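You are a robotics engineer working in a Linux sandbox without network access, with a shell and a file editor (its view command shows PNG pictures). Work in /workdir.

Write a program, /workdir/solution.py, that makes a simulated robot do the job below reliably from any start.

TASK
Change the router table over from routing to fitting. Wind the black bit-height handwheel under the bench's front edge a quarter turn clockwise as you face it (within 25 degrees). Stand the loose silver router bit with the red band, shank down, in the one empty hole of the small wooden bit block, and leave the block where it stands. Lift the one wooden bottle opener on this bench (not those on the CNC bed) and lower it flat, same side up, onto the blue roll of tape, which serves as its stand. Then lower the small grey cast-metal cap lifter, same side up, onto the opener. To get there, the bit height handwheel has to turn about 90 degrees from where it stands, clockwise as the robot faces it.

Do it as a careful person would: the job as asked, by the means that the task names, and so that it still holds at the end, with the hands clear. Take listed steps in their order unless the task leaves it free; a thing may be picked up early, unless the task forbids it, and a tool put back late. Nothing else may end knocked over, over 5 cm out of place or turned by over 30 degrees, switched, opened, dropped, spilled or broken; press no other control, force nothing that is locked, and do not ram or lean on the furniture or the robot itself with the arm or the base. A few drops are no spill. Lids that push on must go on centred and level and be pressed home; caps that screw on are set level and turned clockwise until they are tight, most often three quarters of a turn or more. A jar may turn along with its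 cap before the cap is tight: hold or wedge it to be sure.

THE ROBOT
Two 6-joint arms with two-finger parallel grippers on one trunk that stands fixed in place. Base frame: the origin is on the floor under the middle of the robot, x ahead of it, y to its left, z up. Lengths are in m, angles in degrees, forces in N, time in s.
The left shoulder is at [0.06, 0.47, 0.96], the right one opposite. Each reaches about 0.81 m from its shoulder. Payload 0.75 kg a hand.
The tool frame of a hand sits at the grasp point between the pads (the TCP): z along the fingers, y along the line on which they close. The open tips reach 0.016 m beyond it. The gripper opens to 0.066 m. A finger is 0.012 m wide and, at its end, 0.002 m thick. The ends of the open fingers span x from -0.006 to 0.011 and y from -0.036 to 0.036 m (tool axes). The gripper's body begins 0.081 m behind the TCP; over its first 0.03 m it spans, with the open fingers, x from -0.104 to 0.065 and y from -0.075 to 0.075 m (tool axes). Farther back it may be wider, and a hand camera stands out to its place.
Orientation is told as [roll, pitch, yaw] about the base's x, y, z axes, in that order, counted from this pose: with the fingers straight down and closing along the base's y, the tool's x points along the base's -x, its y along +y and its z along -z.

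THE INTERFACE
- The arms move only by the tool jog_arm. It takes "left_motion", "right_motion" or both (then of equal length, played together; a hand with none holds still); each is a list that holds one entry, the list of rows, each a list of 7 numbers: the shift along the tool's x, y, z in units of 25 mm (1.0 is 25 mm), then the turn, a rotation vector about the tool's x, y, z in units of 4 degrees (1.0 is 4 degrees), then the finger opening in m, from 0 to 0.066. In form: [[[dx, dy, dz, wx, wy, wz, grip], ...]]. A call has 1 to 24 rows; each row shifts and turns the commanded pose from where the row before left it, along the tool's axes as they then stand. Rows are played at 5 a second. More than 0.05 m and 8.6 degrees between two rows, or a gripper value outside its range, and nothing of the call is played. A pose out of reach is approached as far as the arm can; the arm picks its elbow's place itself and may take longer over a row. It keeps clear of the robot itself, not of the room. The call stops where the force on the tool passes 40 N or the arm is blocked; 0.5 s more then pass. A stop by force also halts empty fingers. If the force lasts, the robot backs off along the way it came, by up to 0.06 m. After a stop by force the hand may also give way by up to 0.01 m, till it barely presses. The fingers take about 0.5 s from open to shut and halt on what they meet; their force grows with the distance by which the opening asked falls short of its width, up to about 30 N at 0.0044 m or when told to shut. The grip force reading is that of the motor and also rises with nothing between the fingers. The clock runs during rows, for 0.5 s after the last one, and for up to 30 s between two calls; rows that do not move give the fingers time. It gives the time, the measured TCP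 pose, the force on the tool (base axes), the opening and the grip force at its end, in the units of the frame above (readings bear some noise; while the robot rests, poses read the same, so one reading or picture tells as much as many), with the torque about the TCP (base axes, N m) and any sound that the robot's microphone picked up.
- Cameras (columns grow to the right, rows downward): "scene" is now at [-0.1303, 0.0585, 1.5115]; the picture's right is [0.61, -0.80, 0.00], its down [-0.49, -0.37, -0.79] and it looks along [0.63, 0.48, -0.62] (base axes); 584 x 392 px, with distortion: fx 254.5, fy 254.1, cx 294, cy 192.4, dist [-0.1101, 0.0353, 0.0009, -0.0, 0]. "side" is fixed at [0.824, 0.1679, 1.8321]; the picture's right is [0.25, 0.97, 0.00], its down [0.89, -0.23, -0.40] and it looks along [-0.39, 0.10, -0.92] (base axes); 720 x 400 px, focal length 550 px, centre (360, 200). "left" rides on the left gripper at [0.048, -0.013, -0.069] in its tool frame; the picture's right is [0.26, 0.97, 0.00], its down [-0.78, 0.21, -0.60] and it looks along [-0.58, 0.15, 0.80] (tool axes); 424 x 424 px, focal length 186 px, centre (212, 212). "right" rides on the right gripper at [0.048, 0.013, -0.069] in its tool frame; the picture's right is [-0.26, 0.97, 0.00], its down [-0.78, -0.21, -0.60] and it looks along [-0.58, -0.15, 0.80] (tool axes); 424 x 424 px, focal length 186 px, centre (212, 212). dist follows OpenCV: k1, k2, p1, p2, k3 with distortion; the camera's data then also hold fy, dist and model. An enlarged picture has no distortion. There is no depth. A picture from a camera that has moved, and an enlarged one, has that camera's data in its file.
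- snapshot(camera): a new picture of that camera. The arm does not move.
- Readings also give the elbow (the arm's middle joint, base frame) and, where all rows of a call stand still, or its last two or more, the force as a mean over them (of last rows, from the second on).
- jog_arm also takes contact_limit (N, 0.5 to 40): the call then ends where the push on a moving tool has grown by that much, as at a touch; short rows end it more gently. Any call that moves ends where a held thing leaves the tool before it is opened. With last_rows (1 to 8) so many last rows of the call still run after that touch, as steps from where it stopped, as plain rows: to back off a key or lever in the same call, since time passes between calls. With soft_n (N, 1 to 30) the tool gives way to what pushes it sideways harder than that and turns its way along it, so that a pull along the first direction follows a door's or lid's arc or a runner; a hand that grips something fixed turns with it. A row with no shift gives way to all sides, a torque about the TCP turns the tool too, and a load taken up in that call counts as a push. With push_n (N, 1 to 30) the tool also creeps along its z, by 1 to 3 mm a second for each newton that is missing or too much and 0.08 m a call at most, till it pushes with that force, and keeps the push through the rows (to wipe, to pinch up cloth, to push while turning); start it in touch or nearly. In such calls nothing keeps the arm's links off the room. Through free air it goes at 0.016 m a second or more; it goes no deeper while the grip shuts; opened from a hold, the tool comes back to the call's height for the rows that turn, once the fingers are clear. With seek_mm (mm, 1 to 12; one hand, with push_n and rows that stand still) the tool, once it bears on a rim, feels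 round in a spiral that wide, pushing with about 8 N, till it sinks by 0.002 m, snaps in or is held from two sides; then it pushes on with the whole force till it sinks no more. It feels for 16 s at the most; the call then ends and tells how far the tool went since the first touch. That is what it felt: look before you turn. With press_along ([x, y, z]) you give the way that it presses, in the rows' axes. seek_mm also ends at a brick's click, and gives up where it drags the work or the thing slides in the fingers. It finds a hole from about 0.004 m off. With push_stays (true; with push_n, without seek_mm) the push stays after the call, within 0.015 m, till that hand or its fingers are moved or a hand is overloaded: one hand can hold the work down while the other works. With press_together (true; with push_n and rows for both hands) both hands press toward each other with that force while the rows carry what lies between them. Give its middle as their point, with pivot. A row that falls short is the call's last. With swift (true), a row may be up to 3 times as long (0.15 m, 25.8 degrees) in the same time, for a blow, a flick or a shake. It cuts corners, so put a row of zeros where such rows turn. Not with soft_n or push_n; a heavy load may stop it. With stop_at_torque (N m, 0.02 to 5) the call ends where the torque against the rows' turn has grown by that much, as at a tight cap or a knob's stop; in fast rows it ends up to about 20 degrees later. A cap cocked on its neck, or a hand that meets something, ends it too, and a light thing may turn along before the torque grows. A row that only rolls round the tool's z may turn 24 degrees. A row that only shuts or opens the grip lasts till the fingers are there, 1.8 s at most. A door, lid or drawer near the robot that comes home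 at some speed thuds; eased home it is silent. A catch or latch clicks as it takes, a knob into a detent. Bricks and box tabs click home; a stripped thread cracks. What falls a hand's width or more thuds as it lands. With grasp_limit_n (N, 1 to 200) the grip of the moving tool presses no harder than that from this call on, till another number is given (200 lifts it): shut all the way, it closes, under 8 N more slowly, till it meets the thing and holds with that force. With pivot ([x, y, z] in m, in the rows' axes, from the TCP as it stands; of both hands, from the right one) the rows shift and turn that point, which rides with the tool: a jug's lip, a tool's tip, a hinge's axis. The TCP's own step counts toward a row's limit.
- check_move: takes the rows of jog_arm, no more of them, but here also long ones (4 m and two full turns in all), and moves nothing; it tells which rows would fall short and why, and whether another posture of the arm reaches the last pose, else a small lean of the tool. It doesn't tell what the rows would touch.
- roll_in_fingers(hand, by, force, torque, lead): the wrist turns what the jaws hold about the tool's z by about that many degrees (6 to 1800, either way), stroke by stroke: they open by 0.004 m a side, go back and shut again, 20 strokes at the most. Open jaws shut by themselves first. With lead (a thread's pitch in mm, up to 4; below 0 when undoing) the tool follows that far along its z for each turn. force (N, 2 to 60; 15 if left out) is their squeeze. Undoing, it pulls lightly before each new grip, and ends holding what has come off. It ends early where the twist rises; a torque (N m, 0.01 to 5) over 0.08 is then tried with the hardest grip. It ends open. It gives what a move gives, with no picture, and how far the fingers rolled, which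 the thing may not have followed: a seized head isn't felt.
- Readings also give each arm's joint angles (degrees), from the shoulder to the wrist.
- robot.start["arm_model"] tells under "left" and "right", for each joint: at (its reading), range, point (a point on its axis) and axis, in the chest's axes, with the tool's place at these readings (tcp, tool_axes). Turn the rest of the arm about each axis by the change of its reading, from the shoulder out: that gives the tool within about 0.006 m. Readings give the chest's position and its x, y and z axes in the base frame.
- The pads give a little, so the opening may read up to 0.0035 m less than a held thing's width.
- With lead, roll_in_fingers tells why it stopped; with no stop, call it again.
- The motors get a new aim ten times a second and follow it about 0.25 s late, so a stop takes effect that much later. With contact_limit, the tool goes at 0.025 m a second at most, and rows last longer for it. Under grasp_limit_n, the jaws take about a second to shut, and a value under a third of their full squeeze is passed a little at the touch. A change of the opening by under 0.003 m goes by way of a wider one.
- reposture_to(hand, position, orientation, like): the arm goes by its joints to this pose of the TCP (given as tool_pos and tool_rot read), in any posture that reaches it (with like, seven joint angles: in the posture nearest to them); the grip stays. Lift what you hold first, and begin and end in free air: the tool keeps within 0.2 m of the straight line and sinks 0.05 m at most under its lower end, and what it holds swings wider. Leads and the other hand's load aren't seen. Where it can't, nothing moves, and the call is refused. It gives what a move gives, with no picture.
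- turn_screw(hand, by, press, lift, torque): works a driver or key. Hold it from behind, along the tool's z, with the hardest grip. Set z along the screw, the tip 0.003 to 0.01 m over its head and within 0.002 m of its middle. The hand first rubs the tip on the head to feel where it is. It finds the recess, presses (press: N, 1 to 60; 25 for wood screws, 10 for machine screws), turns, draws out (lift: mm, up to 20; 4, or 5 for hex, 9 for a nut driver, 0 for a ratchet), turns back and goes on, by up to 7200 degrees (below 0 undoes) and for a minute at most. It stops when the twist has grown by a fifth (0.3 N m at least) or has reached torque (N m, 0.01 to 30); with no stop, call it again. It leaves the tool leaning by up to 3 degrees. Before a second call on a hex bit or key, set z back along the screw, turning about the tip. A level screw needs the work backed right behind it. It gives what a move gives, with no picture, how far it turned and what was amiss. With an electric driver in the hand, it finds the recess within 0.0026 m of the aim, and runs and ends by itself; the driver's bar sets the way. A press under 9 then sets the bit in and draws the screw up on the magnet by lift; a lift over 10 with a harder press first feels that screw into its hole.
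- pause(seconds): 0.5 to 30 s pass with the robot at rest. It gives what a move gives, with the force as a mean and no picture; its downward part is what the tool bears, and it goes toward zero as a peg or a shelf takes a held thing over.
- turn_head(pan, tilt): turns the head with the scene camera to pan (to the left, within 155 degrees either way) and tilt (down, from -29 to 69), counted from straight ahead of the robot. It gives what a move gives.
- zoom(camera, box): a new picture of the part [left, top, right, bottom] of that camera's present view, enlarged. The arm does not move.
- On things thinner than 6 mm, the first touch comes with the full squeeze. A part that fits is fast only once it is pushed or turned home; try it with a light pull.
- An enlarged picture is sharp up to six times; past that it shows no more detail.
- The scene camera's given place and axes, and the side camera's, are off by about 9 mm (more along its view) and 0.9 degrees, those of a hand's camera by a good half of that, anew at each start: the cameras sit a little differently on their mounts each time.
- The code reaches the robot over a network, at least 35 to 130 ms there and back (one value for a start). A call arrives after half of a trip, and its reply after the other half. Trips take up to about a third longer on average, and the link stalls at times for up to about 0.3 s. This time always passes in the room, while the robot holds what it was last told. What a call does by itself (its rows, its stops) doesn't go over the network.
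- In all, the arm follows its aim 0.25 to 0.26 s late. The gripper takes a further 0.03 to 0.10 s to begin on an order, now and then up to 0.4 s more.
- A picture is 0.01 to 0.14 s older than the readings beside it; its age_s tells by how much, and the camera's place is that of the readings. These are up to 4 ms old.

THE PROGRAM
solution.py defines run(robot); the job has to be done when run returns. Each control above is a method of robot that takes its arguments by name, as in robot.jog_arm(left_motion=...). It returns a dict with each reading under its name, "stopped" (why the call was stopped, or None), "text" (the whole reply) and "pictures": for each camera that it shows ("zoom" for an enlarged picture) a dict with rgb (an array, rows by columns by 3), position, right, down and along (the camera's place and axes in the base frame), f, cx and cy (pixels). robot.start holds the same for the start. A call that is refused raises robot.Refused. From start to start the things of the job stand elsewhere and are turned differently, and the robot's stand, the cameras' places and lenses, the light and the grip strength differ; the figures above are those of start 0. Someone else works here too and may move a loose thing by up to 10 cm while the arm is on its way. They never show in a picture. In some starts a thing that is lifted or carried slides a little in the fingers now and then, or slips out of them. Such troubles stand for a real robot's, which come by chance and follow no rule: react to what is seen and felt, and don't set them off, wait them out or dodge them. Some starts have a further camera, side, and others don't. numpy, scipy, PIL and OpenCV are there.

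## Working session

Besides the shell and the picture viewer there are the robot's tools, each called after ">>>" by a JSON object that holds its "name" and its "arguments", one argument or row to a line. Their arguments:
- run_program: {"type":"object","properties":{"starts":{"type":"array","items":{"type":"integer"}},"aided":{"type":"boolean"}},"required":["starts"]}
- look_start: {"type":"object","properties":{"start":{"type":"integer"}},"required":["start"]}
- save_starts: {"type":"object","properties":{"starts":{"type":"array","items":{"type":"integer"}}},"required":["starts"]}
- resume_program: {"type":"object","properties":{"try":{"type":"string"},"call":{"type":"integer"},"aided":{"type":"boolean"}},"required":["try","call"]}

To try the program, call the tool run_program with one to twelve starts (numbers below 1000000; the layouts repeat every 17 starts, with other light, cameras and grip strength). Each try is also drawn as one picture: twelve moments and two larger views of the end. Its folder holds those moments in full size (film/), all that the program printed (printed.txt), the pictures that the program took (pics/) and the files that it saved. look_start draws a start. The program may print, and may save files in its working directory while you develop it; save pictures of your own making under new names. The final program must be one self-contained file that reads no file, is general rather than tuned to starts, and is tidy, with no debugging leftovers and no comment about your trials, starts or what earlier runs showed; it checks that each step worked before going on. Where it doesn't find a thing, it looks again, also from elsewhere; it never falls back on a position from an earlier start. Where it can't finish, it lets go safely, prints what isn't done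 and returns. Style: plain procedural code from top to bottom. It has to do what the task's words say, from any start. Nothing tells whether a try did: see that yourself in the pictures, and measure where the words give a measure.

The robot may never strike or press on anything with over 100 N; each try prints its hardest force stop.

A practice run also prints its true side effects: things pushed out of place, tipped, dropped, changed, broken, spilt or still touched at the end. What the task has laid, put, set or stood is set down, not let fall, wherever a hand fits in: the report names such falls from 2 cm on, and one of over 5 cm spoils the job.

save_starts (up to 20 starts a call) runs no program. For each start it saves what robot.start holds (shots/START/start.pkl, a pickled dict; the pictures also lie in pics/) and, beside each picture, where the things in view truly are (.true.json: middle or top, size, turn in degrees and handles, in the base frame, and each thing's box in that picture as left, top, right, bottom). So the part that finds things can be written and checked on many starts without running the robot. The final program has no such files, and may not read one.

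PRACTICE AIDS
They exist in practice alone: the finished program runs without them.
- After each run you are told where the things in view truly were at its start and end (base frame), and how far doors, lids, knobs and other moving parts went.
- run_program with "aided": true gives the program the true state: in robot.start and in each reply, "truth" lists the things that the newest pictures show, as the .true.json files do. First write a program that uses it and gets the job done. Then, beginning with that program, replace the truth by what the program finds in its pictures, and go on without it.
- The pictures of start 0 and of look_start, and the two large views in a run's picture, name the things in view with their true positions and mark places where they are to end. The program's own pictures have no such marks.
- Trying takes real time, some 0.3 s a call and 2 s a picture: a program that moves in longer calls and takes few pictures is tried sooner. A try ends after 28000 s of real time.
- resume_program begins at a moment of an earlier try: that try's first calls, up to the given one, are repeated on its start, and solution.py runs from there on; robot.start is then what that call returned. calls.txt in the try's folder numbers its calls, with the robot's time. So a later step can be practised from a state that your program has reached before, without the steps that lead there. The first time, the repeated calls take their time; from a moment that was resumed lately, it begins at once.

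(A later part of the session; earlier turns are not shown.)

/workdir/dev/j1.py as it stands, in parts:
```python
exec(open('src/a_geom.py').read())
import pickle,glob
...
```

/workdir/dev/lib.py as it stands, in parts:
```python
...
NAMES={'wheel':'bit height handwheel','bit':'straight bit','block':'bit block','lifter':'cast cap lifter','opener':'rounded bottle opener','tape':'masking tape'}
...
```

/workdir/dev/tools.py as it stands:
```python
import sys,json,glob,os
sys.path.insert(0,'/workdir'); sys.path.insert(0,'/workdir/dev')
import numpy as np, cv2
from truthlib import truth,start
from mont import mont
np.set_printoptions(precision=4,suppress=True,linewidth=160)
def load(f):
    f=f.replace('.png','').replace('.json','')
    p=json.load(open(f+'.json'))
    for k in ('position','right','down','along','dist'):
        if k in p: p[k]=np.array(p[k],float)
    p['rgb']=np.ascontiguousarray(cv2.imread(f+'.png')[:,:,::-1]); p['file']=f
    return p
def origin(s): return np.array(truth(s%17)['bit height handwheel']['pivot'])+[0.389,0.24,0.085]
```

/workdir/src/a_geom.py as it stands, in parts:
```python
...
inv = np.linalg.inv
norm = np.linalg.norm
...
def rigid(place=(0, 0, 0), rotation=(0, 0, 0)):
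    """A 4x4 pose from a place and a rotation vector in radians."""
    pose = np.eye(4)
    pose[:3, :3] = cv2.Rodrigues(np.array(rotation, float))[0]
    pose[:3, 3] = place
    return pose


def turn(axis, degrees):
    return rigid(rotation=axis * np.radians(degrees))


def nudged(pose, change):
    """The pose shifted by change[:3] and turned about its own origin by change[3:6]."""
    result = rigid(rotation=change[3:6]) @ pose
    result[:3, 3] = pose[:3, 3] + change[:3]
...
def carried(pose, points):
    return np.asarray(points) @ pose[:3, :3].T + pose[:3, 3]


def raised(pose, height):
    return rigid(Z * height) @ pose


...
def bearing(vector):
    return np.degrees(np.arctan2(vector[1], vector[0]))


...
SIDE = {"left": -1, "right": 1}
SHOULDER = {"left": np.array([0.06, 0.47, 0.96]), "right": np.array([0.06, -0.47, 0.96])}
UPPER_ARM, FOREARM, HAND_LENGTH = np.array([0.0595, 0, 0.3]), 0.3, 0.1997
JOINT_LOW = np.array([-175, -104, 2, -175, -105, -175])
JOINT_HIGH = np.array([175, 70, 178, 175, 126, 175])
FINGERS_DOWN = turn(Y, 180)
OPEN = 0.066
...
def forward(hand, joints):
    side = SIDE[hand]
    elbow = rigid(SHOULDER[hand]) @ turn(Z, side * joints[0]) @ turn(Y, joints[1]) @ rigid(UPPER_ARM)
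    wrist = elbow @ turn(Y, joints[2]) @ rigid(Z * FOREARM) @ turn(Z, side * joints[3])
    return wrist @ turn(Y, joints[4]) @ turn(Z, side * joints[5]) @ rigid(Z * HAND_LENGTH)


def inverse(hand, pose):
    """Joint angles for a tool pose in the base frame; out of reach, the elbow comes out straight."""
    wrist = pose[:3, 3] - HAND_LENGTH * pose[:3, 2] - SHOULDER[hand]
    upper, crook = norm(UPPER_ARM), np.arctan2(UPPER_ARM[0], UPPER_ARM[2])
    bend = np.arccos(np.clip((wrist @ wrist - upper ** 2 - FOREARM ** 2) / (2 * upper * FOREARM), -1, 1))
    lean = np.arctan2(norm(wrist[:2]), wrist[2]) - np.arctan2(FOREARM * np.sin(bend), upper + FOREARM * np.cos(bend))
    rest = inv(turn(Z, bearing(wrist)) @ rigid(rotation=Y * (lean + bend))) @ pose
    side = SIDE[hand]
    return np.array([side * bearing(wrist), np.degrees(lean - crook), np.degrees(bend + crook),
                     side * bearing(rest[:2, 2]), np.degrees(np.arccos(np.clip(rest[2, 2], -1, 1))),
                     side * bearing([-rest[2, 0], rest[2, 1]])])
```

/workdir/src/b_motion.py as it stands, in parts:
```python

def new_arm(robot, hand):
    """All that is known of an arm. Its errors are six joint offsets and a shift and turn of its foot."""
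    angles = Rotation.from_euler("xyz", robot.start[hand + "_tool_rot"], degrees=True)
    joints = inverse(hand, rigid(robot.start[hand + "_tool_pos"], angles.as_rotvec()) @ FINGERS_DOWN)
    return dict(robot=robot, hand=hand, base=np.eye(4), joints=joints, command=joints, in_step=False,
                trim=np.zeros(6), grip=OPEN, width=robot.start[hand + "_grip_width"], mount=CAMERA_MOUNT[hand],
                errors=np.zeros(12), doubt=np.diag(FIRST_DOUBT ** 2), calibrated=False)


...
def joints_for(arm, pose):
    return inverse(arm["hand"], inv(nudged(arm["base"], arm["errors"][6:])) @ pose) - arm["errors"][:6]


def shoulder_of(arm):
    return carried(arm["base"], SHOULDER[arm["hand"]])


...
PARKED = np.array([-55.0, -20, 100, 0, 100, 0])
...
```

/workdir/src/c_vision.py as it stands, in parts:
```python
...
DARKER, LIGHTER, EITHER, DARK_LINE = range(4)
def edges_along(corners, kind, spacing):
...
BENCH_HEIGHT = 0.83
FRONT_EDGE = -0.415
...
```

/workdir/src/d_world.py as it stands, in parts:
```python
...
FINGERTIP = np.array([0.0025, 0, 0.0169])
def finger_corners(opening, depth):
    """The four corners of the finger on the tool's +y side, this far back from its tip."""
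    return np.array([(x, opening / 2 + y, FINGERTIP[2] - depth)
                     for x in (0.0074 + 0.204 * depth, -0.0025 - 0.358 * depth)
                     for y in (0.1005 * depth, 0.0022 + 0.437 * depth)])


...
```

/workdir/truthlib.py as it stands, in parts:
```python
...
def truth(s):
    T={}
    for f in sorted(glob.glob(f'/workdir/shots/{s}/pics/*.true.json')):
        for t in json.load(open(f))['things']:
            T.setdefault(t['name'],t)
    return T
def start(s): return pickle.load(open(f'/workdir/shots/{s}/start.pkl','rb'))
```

View /workdir/v/a.png

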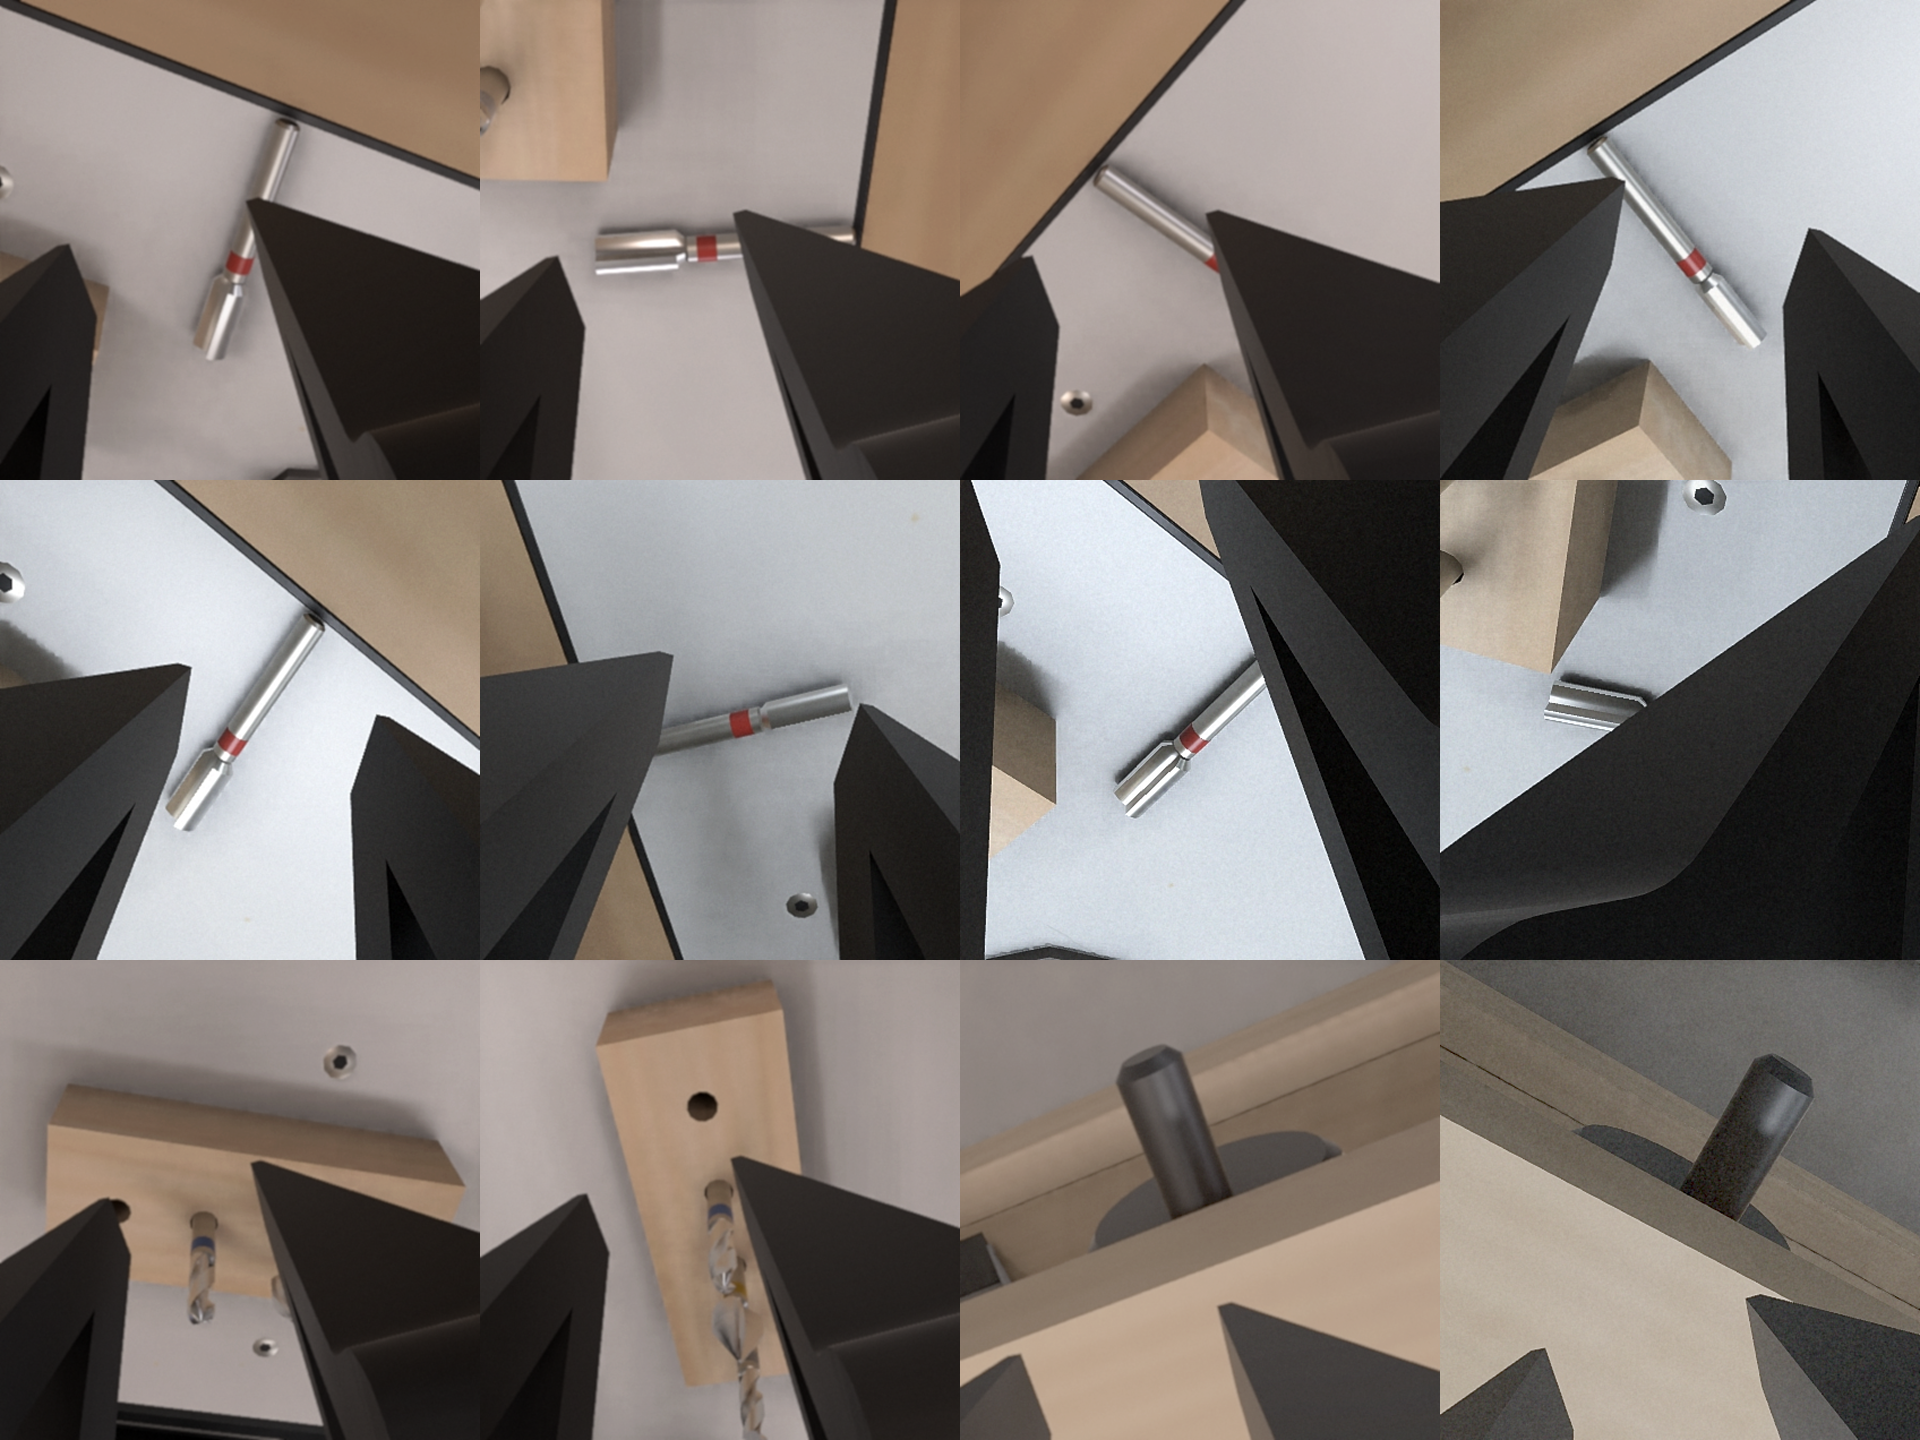

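```bash
cd /workdir; cp -r src /tmp/src_old; python3 - <<'E'
import re
s=open('src/a_geom.py').read()
s=s.replace('''def turn(axis, degrees):
    return rigid(rotation=axis * np.radians(degrees))
''','''def turn(axis, degrees):
    """A turn about a unit axis; an array of angles gives an array of turns."""
    x, y, z = axis
    cross = np.array([[0, -z, y, 0], [z, 0, -x, 0], [-y, x, 0, 0], [0, 0, 0, 0]])
    angle = np.radians(np.asarray(degrees, float))[..., None, None]
    return np.eye(4) + np.sin(angle) * cross + (1 - np.cos(angle)) * (cross @ cross)
''')
a=s.index('def inverse('); b=s.index('def new_arm')
s=s[:a]+'''def inverse(hand, poses):
    """Joint angles for tool poses in the base frame; out of reach, the elbow comes out straight."""
    wrist = poses[..., :3, 3] - HAND_LENGTH * poses[..., :3, 2] - SHOULDER[hand]
    upper, crook = norm(UPPER_ARM), np.arctan2(UPPER_ARM[0], UPPER_ARM[2])
    bend = np.arccos(np.clip(((wrist ** 2).sum(-1) - upper ** 2 - FOREARM ** 2) / (2 * upper * FOREARM), -1, 1))
    lean = (np.arctan2(norm(wrist[..., :2], axis=-1), wrist[..., 2])
            - np.arctan2(FOREARM * np.sin(bend), upper + FOREARM * np.cos(bend)))
    waist = np.arctan2(wrist[..., 1], wrist[..., 0])
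    rest = turn(Y, -np.degrees(lean + bend)) @ turn(Z, -np.degrees(waist)) @ poses
    return np.degrees(np.stack([SIDE[hand] * waist, lean - crook, bend + crook,
                                SIDE[hand] * np.arctan2(rest[..., 1, 2], rest[..., 0, 2]),
                                np.arccos(np.clip(rest[..., 2, 2], -1, 1)),
                                SIDE[hand] * np.arctan2(rest[..., 2, 1], -rest[..., 2, 0])], -1))


'''+s[b:]
s=s.replace('''JOINT_LOW = np.array([-175, -104, 2, -175, -105, -175])
JOINT_HIGH = np.array([175, 70, 178, 175, 126, 175])
''','')
open('src/a_geom.py','w').write(s)
E
cat > src/e_things.py <<'E'


# ---------------------------------------------------------------- the things

def rectangle(x_low, x_high, y_low, y_high):
    return np.array([(x_low, y_low), (x_high, y_low), (x_high, y_high), (x_low, y_high)])


def circle(x, y, radius, count=24):
    angles = np.linspace(0, 2 * np.pi, count, endpoint=False)
    return np.c_[x + radius * np.cos(angles), y + radius * np.sin(angles)]


def level(outline, height):
    return np.c_[outline, np.full(len(outline), height)]


# A thing's frame has its origin on the ground under its middle. Outlines run counterclockwise.
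BIT_LENGTH, SHANK_RADIUS, HEAD_RADIUS = 0.064, 0.00318, 0.0048
BIT_AXIS = rigid((-0.032, 0, 0.0032)) @ turn(Y, 88)  # from the shank's tip toward the head
BLOCK_HEIGHT, HOLE_DEPTH, HOLE_RADIUS = 0.03, 0.022, 0.004
HOLE = np.array([0.036, 0, BLOCK_HEIGHT])
TAPE_HEIGHT, OPENER_HEIGHT = 0.025, 0.019
OPENER_SIDE = np.array([(-140, 5), (-138, 20), (-132, 31), (-123, 34), (-112, 29), (-100, 23), (-85, 23), (-48, 28),
                        (-35, 37), (0, 53), (40, 67), (78, 73), (110, 68), (128, 57), (137, 35), (140, 10)]) / 1000
OPENER_OUTLINE = np.vstack([OPENER_SIDE * [1, -1], OPENER_SIDE[::-1]])
LIFTER_PLATE = np.array([(0, 33), (-30, 16), (-34, -15), (-24, -33), (24, -33), (34, -15), (30, 16)]) / 1000
LIFTER_HOOD = rectangle(-0.0205, 0.0205, 0, 0.0195)
# Each thing as upright prisms: outline, foot and top.
SOLIDS = {"tape": [(circle(0, 0, 0.056, 48), 0, TAPE_HEIGHT)],
          "opener": [(OPENER_OUTLINE, 0, OPENER_HEIGHT)],
          "block": [(rectangle(-0.055, 0.055, -0.022, 0.022), 0, BLOCK_HEIGHT),
                    (rectangle(-0.04, 0.016, -0.006, 0.006), BLOCK_HEIGHT, 0.074)],
          "lifter": [(LIFTER_PLATE, 0, 0.003), (LIFTER_HOOD, 0.003, 0.023)],
          "bit": [(rectangle(-0.032, 0.032, -0.005, 0.005), 0, 0.01)]}
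# The bench and what stands on it for good, as outline and top: the fence, the sander, the tins and blocks.
FIXTURES = [(rectangle(FRONT_EDGE, 0.5, -1, 1), -0.006), (rectangle(0.07, 0.5, -1, 1), 0.12),
            (rectangle(-0.09, 0.5, -1, -0.43), 0.15), (rectangle(-0.16, 0.5, 0.74, 1), 0.06)]
PLATFORM = level(rectangle(-0.4, 0.18, -0.6, 0.6), BENCH_HEIGHT + 0.003)


def prism_points(outline, foot, top, spacing=0.012):
    ring = edges_along(level([*outline, outline[0]], 0), EITHER, spacing)[:, :2]
    return np.vstack([level(np.vstack([outline, ring]), height)
                      for height in np.linspace(foot, top, 2 + int((top - foot) / 0.03))])


def body_of(name):
    return np.vstack([prism_points(*solid) for solid in SOLIDS[name]])
E
cat > src/g_plan.py <<'E'


# ---------------------------------------------------------------- planning

MAP_CORNER, MAP_CELL, MAP_SHAPE = np.array([-0.9, -1.0]), 0.003, (400, 667)
EASY_LOW = np.array([-120, -100, 32, -165, 12, -170])
EASY_HIGH = np.array([120, 68, 150, 165, 122, 170])
AMPLE_MARGIN = np.array([10, 6, 16, 20, 18, 12])
HAND_BODY = np.vstack([prism_points(rectangle(*outline), foot, top) for outline, foot, top in (
    ((-0.025, 0.025, -0.075, 0.075), -0.13, -0.06), ((0.038, 0.068, -0.03, 0.03), -0.095, -0.062),
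    ((-0.104, -0.05, -0.023, 0.023), -0.125, -0.081), ((-0.035, 0.035, -0.035, 0.035), -0.24, -0.14))])


def hand_points(opening):
    finger = np.vstack([finger_corners(opening, depth) for depth in np.arange(0, 0.075, 0.008)])
    return np.vstack([finger, finger * [1, -1, 1], HAND_BODY])


def obstacles(job, without=()):
    """For each obstacle, its top and a map of the distance to its footprint."""
    solids = [level(*fixture) for fixture in FIXTURES] + [carried(job["base"], PLATFORM)]
    for name, pose in job["things"].items():
        if name not in without:
            solids += [carried(pose, level(outline, top)) for outline, _, top in SOLIDS[name]]
    maps = []
    for corners in solids:
        cells = np.rint((corners[:, :2] - MAP_CORNER) / MAP_CELL).astype(np.int32)
        free = cv2.fillPoly(np.ones(MAP_SHAPE, np.uint8), [cells[:, ::-1].copy()], 0)
        maps.append(cv2.distanceTransform(free, cv2.DIST_L2, 5) * MAP_CELL)
    return np.array([corners[:, 2].max() for corners in solids]), np.array(maps)


def gaps(ground, points):
    """How far each point is beside and above each obstacle."""
    tops, maps = ground
    cells = np.clip(np.rint((points[:, :2] - MAP_CORNER) / MAP_CELL), 0, np.subtract(MAP_SHAPE, 1)).astype(int)
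    return maps[:, cells[:, 0], cells[:, 1]], points[:, 2] - tops[:, None]


def room(ground, poses, points, wanted):
    """The share of the wanted clearance that the points have in the tightest of the poses."""
    shares = []
    for pose in poses:
        beside, above = gaps(ground, carried(pose, points))
        shares.append(((np.hypot(beside, np.maximum(above, 0)).min(0) - 0.001) / wanted).min())
    return min(shares)


def hand_room(ground, poses, opening):
    points = hand_points(opening)
    return room(ground, poses, points, 0.004 + 0.13 * norm(points - FINGERTIP, axis=1)) * 1.6 - 0.6


def comfort(arm, poses):
    """How well the poses keep the joints from their ends and the elbow and wrist from straight; 1 is ample."""
    joints = joints_for(arm, np.asarray(poses))
    return np.minimum((np.minimum(joints - EASY_LOW, EASY_HIGH - joints) / AMPLE_MARGIN).min(-1), 1)


def best_of(ease, costs, room_for):
    """The merit and index of the best choice. Room is dear to work out, so only promising choices are asked."""
    best, costs = (-np.inf, None), np.broadcast_to(costs, ease.shape)
    for flat in np.argsort(costs - np.where(ease > 0, ease, -np.inf), axis=None):
        index = np.unravel_index(flat, ease.shape)
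        if ease[index] <= 0 or ease[index] - costs[index] <= best[0]:
            break
        share = min(ease[index], room_for(*index))
        if share > 0 and share - costs[index] > best[0]:
            best = (share - costs[index], index)
    return best


def grasp_at(point, yaw, lean, roll, width, floor):
    """The tool's pose with the point between its pads, and its lowest fingertip at the height floor."""
    pose = rigid(point) @ turn(Z, yaw) @ turn(X, roll) @ turn(Y, lean) @ FINGERS_DOWN @ rigid(-FINGERTIP)
    tips = np.vstack([finger_corners(width, 0) * [1, side, 1] for side in (1, -1)])
    return pose @ rigid(Z * (floor - carried(pose, tips)[:, 2].min()) / pose[2, 2])
E
cat > dev/layouts.py <<'E'
from lib import *
def fake_job(s):
    O=origin(s); t=truth(s)
    class Rb: pass
    rb=Rb(); rb.start=start(s)
    job=dict(robot=rb,arms=[new_arm(rb,h) for h in SIDE],base=rigid(-O),things={})
    for a in job['arms']: a['base']=job['base']; a['joints']=PARKED.copy(); a['command']=PARKED.copy()
    for k in SOLIDS:
        a=t.get(NAMES[k])
        job['things'][k]=rigid((np.array(a['centre'])-O)*[1,1,0])@turn(Z,a['yaw']-(90 if k=='bit' else 0)) if a else rigid((-0.255,-0.02,0))@turn(Z,-90)
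    return job
E
cat > dev/t.py <<'E'
from layouts import *
q=np.array([10,20,60,30,70,-40.]); print(inverse('left',forward('left',q)), inverse('right',np.array([forward('right',q)]*2)))
# feasibility of direct grasp+insert
for s in range(17):
    job=fake_job(s); out=f'{s:2d}'
    g=obstacles(job,['bit']); hole=carried(job['things']['block'],HOLE)
    for arm in job['arms']:
        P=list(itertools.product((0,180),range(-45,46,5),(-20,-10,0,10,20)))
        G=np.array([grasp_at((0.022,0,0.005),y,l,r,0.01,0) for y,l,r in P])
        az=np.arange(0,360,10); ups=rigid(hole-0.012*Z)@turn(Z,az)@inv(BIT_AXIS)
        a=job['things']['bit']@G; b=ups[None]@G[:,None]
        ease=np.minimum(comfort(arm,a)[:,None],comfort(arm,b))
        t=time.time(); m,i=best_of(ease,0,lambda i,j:hand_room(g,[a[i],b[i,j]],0.025))
        out+=f" | {arm['hand']} bit r {norm((job['things']['bit'][:3,3]-shoulder_of(arm))[:2]):.3f} hole r {norm((hole-shoulder_of(arm))[:2]):.3f} {m:.2f} {(P[i[0]],int(az[i[1]])) if i else ''} {time.time()-t:.1f}s"
    print(out)
E
python3 dev/t.py
```

```text
Traceback (most recent call last):
  File "<stdin>", line 12, in <module>
ValueError: substring not found
Traceback (most recent call last):
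  File "/workdir/dev/t.py", line 2, in <module>
    q=np.array([10,20,60,30,70,-40.]); print(inverse('left',forward('left',q)), inverse('right',np.array([forward('right',q)]*2)))
                                                                                ~~~~~~~^^^^^^^^^^^^^^^^^^^^^^^^^^^^^^^^^^^^^^^^^^
  File "/workdir/src/a_geom.py", line 86, in inverse
    wrist = pose[:3, 3] - HAND_LENGTH * pose[:3, 2] - SHOULDER[hand]
            ~~~~~~~~~~~~~~~~~~~~~~~~~~~~~~~~~~~~~~~~^~~~~~~~~~~~~~~~
ValueError: operands could not be broadcast together with shapes (2,4) (3,) 
```

```bash
cd /workdir; python3 - <<'E'
import re
s=open('src/a_geom.py').read()
s=s.replace('''def turn(axis, degrees):
    return rigid(rotation=axis * np.radians(degrees))
''','''def turn(axis, degrees):
    """A turn about a unit axis; an array of angles gives an array of turns."""
    x, y, z = axis
    cross = np.array([[0, -z, y, 0], [z, 0, -x, 0], [-y, x, 0, 0], [0, 0, 0, 0]])
    angle = np.radians(np.asarray(degrees, float))[..., None, None]
    return np.eye(4) + np.sin(angle) * cross + (1 - np.cos(angle)) * (cross @ cross)
''')
a=s.index('def inverse(')
s=s[:a]+'''def inverse(hand, poses):
    """Joint angles for tool poses in the base frame; out of reach, the elbow comes out straight."""
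    wrist = poses[..., :3, 3] - HAND_LENGTH * poses[..., :3, 2] - SHOULDER[hand]
    upper, crook = norm(UPPER_ARM), np.arctan2(UPPER_ARM[0], UPPER_ARM[2])
    bend = np.arccos(np.clip(((wrist ** 2).sum(-1) - upper ** 2 - FOREARM ** 2) / (2 * upper * FOREARM), -1, 1))
    lean = (np.arctan2(norm(wrist[..., :2], axis=-1), wrist[..., 2])
            - np.arctan2(FOREARM * np.sin(bend), upper + FOREARM * np.cos(bend)))
    waist = np.arctan2(wrist[..., 1], wrist[..., 0])
    rest = turn(Y, -np.degrees(lean + bend)) @ turn(Z, -np.degrees(waist)) @ poses
    return np.degrees(np.stack([SIDE[hand] * waist, lean - crook, bend + crook,
                                SIDE[hand] * np.arctan2(rest[..., 1, 2], rest[..., 0, 2]),
                                np.arccos(np.clip(rest[..., 2, 2], -1, 1)),
                                SIDE[hand] * np.arctan2(rest[..., 2, 1], -rest[..., 2, 0])], -1))
'''
s=s.replace('''JOINT_LOW = np.array([-175, -104, 2, -175, -105, -175])
JOINT_HIGH = np.array([175, 70, 178, 175, 126, 175])
''','')
open('src/a_geom.py','w').write(s)
E
python3 dev/t.py
```

```text
[ 10.  20.  60.  30.  70. -40.] [[ 10.  20.  60.  30.  70. -40.]
 [ 10.  20.  60.  30.  70. -40.]]
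 0 | left bit r 0.528 hole r 0.612 0.27 ((0, 0, -10), 50) 0.3s | right bit r 0.960 hole r 0.892 -inf  0.0s
 1 | left bit r 0.608 hole r 0.716 -inf  0.0s | right bit r 0.799 hole r 0.747 -inf  0.0s
 2 | left bit r 0.665 hole r 0.784 -inf  0.0s | right bit r 0.653 hole r 0.615 -inf  0.1s
 3 | left bit r 0.599 hole r 0.723 -inf  0.1s | right bit r 0.588 hole r 0.535 -inf  0.3s
 4 | left bit r 0.596 hole r 0.711 -inf  0.1s | right bit r 0.728 hole r 0.676 -inf  0.0s
 5 | left bit r 0.599 hole r 0.723 -inf  0.0s | right bit r 0.588 hole r 0.535 -inf  0.3s
 6 | left bit r 0.523 hole r 0.644 0.05 ((180, -25, 20), 290) 0.3s | right bit r 0.669 hole r 0.604 -inf  0.0s
 7 | left bit r 0.523 hole r 0.644 0.05 ((180, -25, 20), 290) 0.2s | right bit r 0.669 hole r 0.604 -inf  0.0s
 8 | left bit r 0.597 hole r 0.711 -inf  0.0s | right bit r 0.728 hole r 0.676 -inf  0.0s
 9 | left bit r 1.128 hole r 1.254 -inf  0.0s | right bit r 0.563 hole r 0.630 0.20 ((0, 0, -10), 50) 0.1s
10 | left bit r 0.664 hole r 0.784 -inf  0.0s | right bit r 0.654 hole r 0.615 -inf  0.1s
11 | left bit r 0.590 hole r 0.678 -inf  0.1s | right bit r 0.947 hole r 0.887 -inf  0.0s
12 | left bit r 0.664 hole r 0.784 -inf  0.0s | right bit r 0.654 hole r 0.615 -inf  0.1s
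13 | left bit r 0.768 hole r 0.895 -inf  0.0s | right bit r 0.447 hole r 0.435 0.30 ((0, 5, -10), 70) 0.8s
14 | left bit r 0.593 hole r 0.714 -inf  0.0s | right bit r 0.658 hole r 0.606 -inf  0.0s
15 | left bit r 0.597 hole r 0.711 -inf  0.0s | right bit r 0.728 hole r 0.676 -inf  0.0s
16 | left bit r 0.529 hole r 0.654 0.05 ((180, -25, 20), 290) 0.2s | right bit r 0.600 hole r 0.534 -inf  0.3s
```

```bash
cd /workdir; cat > dev/t.py <<'E'
from layouts import *
for s in range(17):
    job=fake_job(s); out=f'{s:2d}'
    g=obstacles(job,['bit']); hole=carried(job['things']['block'],HOLE)
    for arm in job['arms']:
      out+=f"\n    {arm['hand']:5s}"
      for p in ((0,25,0),(0,30,0),(0,35,0),(0,40,0),(180,-30,0),(180,-35,0),(180,-40,0)):
        G=grasp_at((0.022,0,0.005),*p,0.01,0)
        az=np.arange(0,360,5); b=rigid(hole-0.012*Z)@turn(Z,az)@inv(BIT_AXIS)@G
        ease=np.minimum(comfort(arm,b),comfort(arm,raised(b,0.04)))
        m,i=best_of(ease,0,lambda j:hand_room(g,[b[j]],0.02))
        if s==0 and arm['hand']=='left': print(p,G[:3,2],G[:3,0],hand_room(g,[rigid((-0.25,-0.25,0))@G],0.03))
        out+=f" | {m:.2f} {bearing(b[i][:2,2]):4.0f} q2 {joints_for(arm,b[i])[2]:.0f} q4 {joints_for(arm,b[i])[4]:.0f}" if i else ' | -'
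    print(out)
E
python3 dev/t.py
```

```text
(0, 25, 0) [-0.4226  0.     -0.9063] [-0.9063  0.      0.4226] 0.6641104494006739
(0, 30, 0) [-0.5    0.    -0.866] [-0.866  0.     0.5  ] 0.6641104494006739
(0, 35, 0) [-0.5736  0.     -0.8192] [-0.8192  0.      0.5736] 0.6641104494006739
(0, 40, 0) [-0.6428  0.     -0.766 ] [-0.766   0.      0.6428] 0.424408298763591
(180, -30, 0) [-0.5    0.    -0.866] [ 0.866 -0.    -0.5  ] 0.6648290152285251
(180, -35, 0) [-0.5736  0.     -0.8192] [ 0.8192 -0.     -0.5736] 0.6648290152285251
(180, -40, 0) [-0.6428  0.     -0.766 ] [ 0.766  -0.     -0.6428] 0.6648290152285251
 0
    left  | 0.83   30 q2 71 q4 62 | 0.81   20 q2 80 q4 50 | 0.80   20 q2 77 q4 50 | 0.80   10 q2 81 q4 40 | 0.81   20 q2 80 q4 50 | 0.80   20 q2 78 q4 50 | 0.80   15 q2 79 q4 45
    right | - | - | - | - | - | - | -
 1
    left  | - | 0.11    0 q2 38 q4 52 | - | - | 0.19    0 q2 40 q4 51 | - | -
    right | 0.77   20 q2 47 q4 29 | 0.73   55 q2 47 q4 26 | 0.42   40 q2 43 q4 28 | - | 0.73   25 q2 47 q4 28 | 0.49   50 q2 44 q4 29 | -
 2
    left  | - | - | - | - | - | - | -
    right | 1.00   70 q2 87 q4 43 | 1.00   70 q2 85 q4 41 | 1.00   75 q2 78 q4 47 | 1.00   70 q2 79 q4 42 | 1.00   70 q2 86 q4 41 | 1.00   75 q2 79 q4 47 | 1.00   70 q2 80 q4 42
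 3
    left  | - | 0.22  -90 q2 40 q4 47 | 0.08  -80 q2 46 q4 39 | - | 0.29  -90 q2 42 q4 47 | - | -
    right | 1.00   75 q2 109 q4 44 | 1.00   75 q2 107 q4 41 | 1.00   70 q2 108 q4 33 | 1.00   70 q2 105 q4 33 | 1.00   75 q2 108 q4 41 | 1.00   70 q2 108 q4 33 | 1.00   70 q2 105 q4 32
 4
    left  | - | - | 0.08  -80 q2 40 q4 51 | - | - | - | -
    right | 1.00   75 q2 69 q4 41 | 1.00   75 q2 65 q4 41 | 1.00   75 q2 61 q4 43 | 1.00   60 q2 66 q4 31 | 1.00   75 q2 66 q4 41 | 1.00   75 q2 62 q4 43 | 1.00   60 q2 68 q4 31
 5
    left  | - | 0.22  -90 q2 40 q4 47 | 0.08  -80 q2 46 q4 39 | - | 0.29  -90 q2 42 q4 47 | - | -
    right | 1.00   75 q2 109 q4 44 | 1.00   75 q2 107 q4 41 | 1.00   70 q2 108 q4 33 | 1.00   70 q2 105 q4 33 | 1.00   75 q2 108 q4 41 | 1.00   70 q2 108 q4 33 | 1.00   70 q2 105 q4 32
 6
    left  | 0.79   10 q2 47 q4 72 | 0.61   10 q2 45 q4 72 | 0.59  -90 q2 69 q4 47 | 0.74  -90 q2 66 q4 49 | 0.66   10 q2 46 q4 72 | 0.43   10 q2 43 q4 73 | 0.75    5 q2 49 q4 67
    right | 1.00   75 q2 96 q4 34 | 1.00   75 q2 93 q4 32 | 1.00   75 q2 90 q4 31 | 1.00   75 q2 87 q4 33 | 1.00   75 q2 94 q4 32 | 1.00   75 q2 91 q4 31 | 1.00   75 q2 88 q4 33
 7
    left  | 0.79   10 q2 47 q4 72 | 0.61   10 q2 45 q4 72 | 0.59  -90 q2 69 q4 47 | 0.74  -90 q2 66 q4 49 | 0.66   10 q2 46 q4 72 | 0.43   10 q2 43 q4 73 | 0.75    5 q2 49 q4 67
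    right | 1.00   75 q2 96 q4 34 | 1.00   75 q2 93 q4 32 | 1.00   75 q2 90 q4 31 | 1.00   75 q2 87 q4 33 | 1.00   75 q2 94 q4 32 | 1.00   75 q2 91 q4 31 | 1.00   75 q2 88 q4 33
 8
    left  | - | - | 0.08  -80 q2 40 q4 51 | - | - | - | -
    right | 1.00   75 q2 69 q4 41 | 1.00   75 q2 65 q4 41 | 1.00   75 q2 61 q4 43 | 1.00   60 q2 66 q4 31 | 1.00   75 q2 66 q4 41 | 1.00   75 q2 62 q4 43 | 1.00   60 q2 68 q4 31
 9
    left  | - | - | - | - | - | - | -
    right | 0.83   30 q2 75 q4 52 | 0.81   30 q2 73 q4 51 | 0.80   30 q2 70 q4 51 | 0.80   15 q2 78 q4 36 | 0.81   30 q2 74 q4 51 | 0.80   30 q2 71 q4 51 | 0.80   15 q2 79 q4 36
10
    left  | - | - | - | - | - | - | -
    right | 1.00   70 q2 87 q4 43 | 1.00   70 q2 85 q4 41 | 1.00   75 q2 78 q4 47 | 1.00   70 q2 79 q4 42 | 1.00   70 q2 86 q4 41 | 1.00   75 q2 79 q4 47 | 1.00   70 q2 80 q4 42
11
    left  | 0.80   15 q2 60 q4 49 | 0.81   20 q2 50 q4 56 | 0.80   10 q2 59 q4 46 | 0.80   10 q2 54 q4 49 | 0.81   20 q2 51 q4 56 | 0.80   10 q2 60 q4 45 | 0.80   15 q2 49 q4 55
    right | - | - | - | - | - | - | -
12
    left  | - | - | - | - | - | - | -
    right | 1.00   70 q2 87 q4 43 | 1.00   70 q2 85 q4 41 | 1.00   75 q2 78 q4 47 | 1.00   70 q2 79 q4 42 | 1.00   70 q2 86 q4 41 | 1.00   75 q2 79 q4 47 | 1.00   70 q2 80 q4 42
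13
    left  | - | - | - | - | - | - | -
    right | 1.00   60 q2 128 q4 53 | 1.00   60 q2 126 q4 49 | 1.00   60 q2 124 q4 45 | 1.00   60 q2 122 q4 43 | 1.00   60 q2 127 q4 49 | 1.00   60 q2 125 q4 45 | 1.00   60 q2 123 q4 43
14
    left  | - | - | 0.08  -80 q2 46 q4 44 | - | 0.14  -90 q2 39 q4 53 | - | -
    right | 1.00   75 q2 91 q4 41 | 1.00   70 q2 92 q4 34 | 1.00   70 q2 89 q4 33 | 1.00   75 q2 83 q4 40 | 1.00   70 q2 93 q4 34 | 1.00   70 q2 90 q4 33 | 1.00   75 q2 84 q4 40
15
    left  | - | - | 0.08  -80 q2 40 q4 51 | - | - | - | -
    right | 1.00   75 q2 69 q4 41 | 1.00   75 q2 65 q4 41 | 1.00   75 q2 61 q4 43 | 1.00   60 q2 66 q4 31 | 1.00   75 q2 66 q4 41 | 1.00   75 q2 62 q4 43 | 1.00   60 q2 68 q4 31
16
    left  | 0.14    5 q2 38 q4 75 | 0.36  -90 q2 74 q4 39 | 0.59  -90 q2 71 q4 40 | 0.74  -90 q2 66 q4 43 | 0.29  -90 q2 75 q4 39 | 0.38  -90 q2 72 q4 40 | 0.50  -90 q2 68 q4 43
    right | 1.00   75 q2 114 q4 37 | 1.00   75 q2 112 q4 33 | 1.00   75 q2 109 q4 30 | 1.00  125 q2 69 q4 80 | 1.00   75 q2 112 q4 33 | 1.00   75 q2 110 q4 31 | 1.00  125 q2 69 q4 80
```

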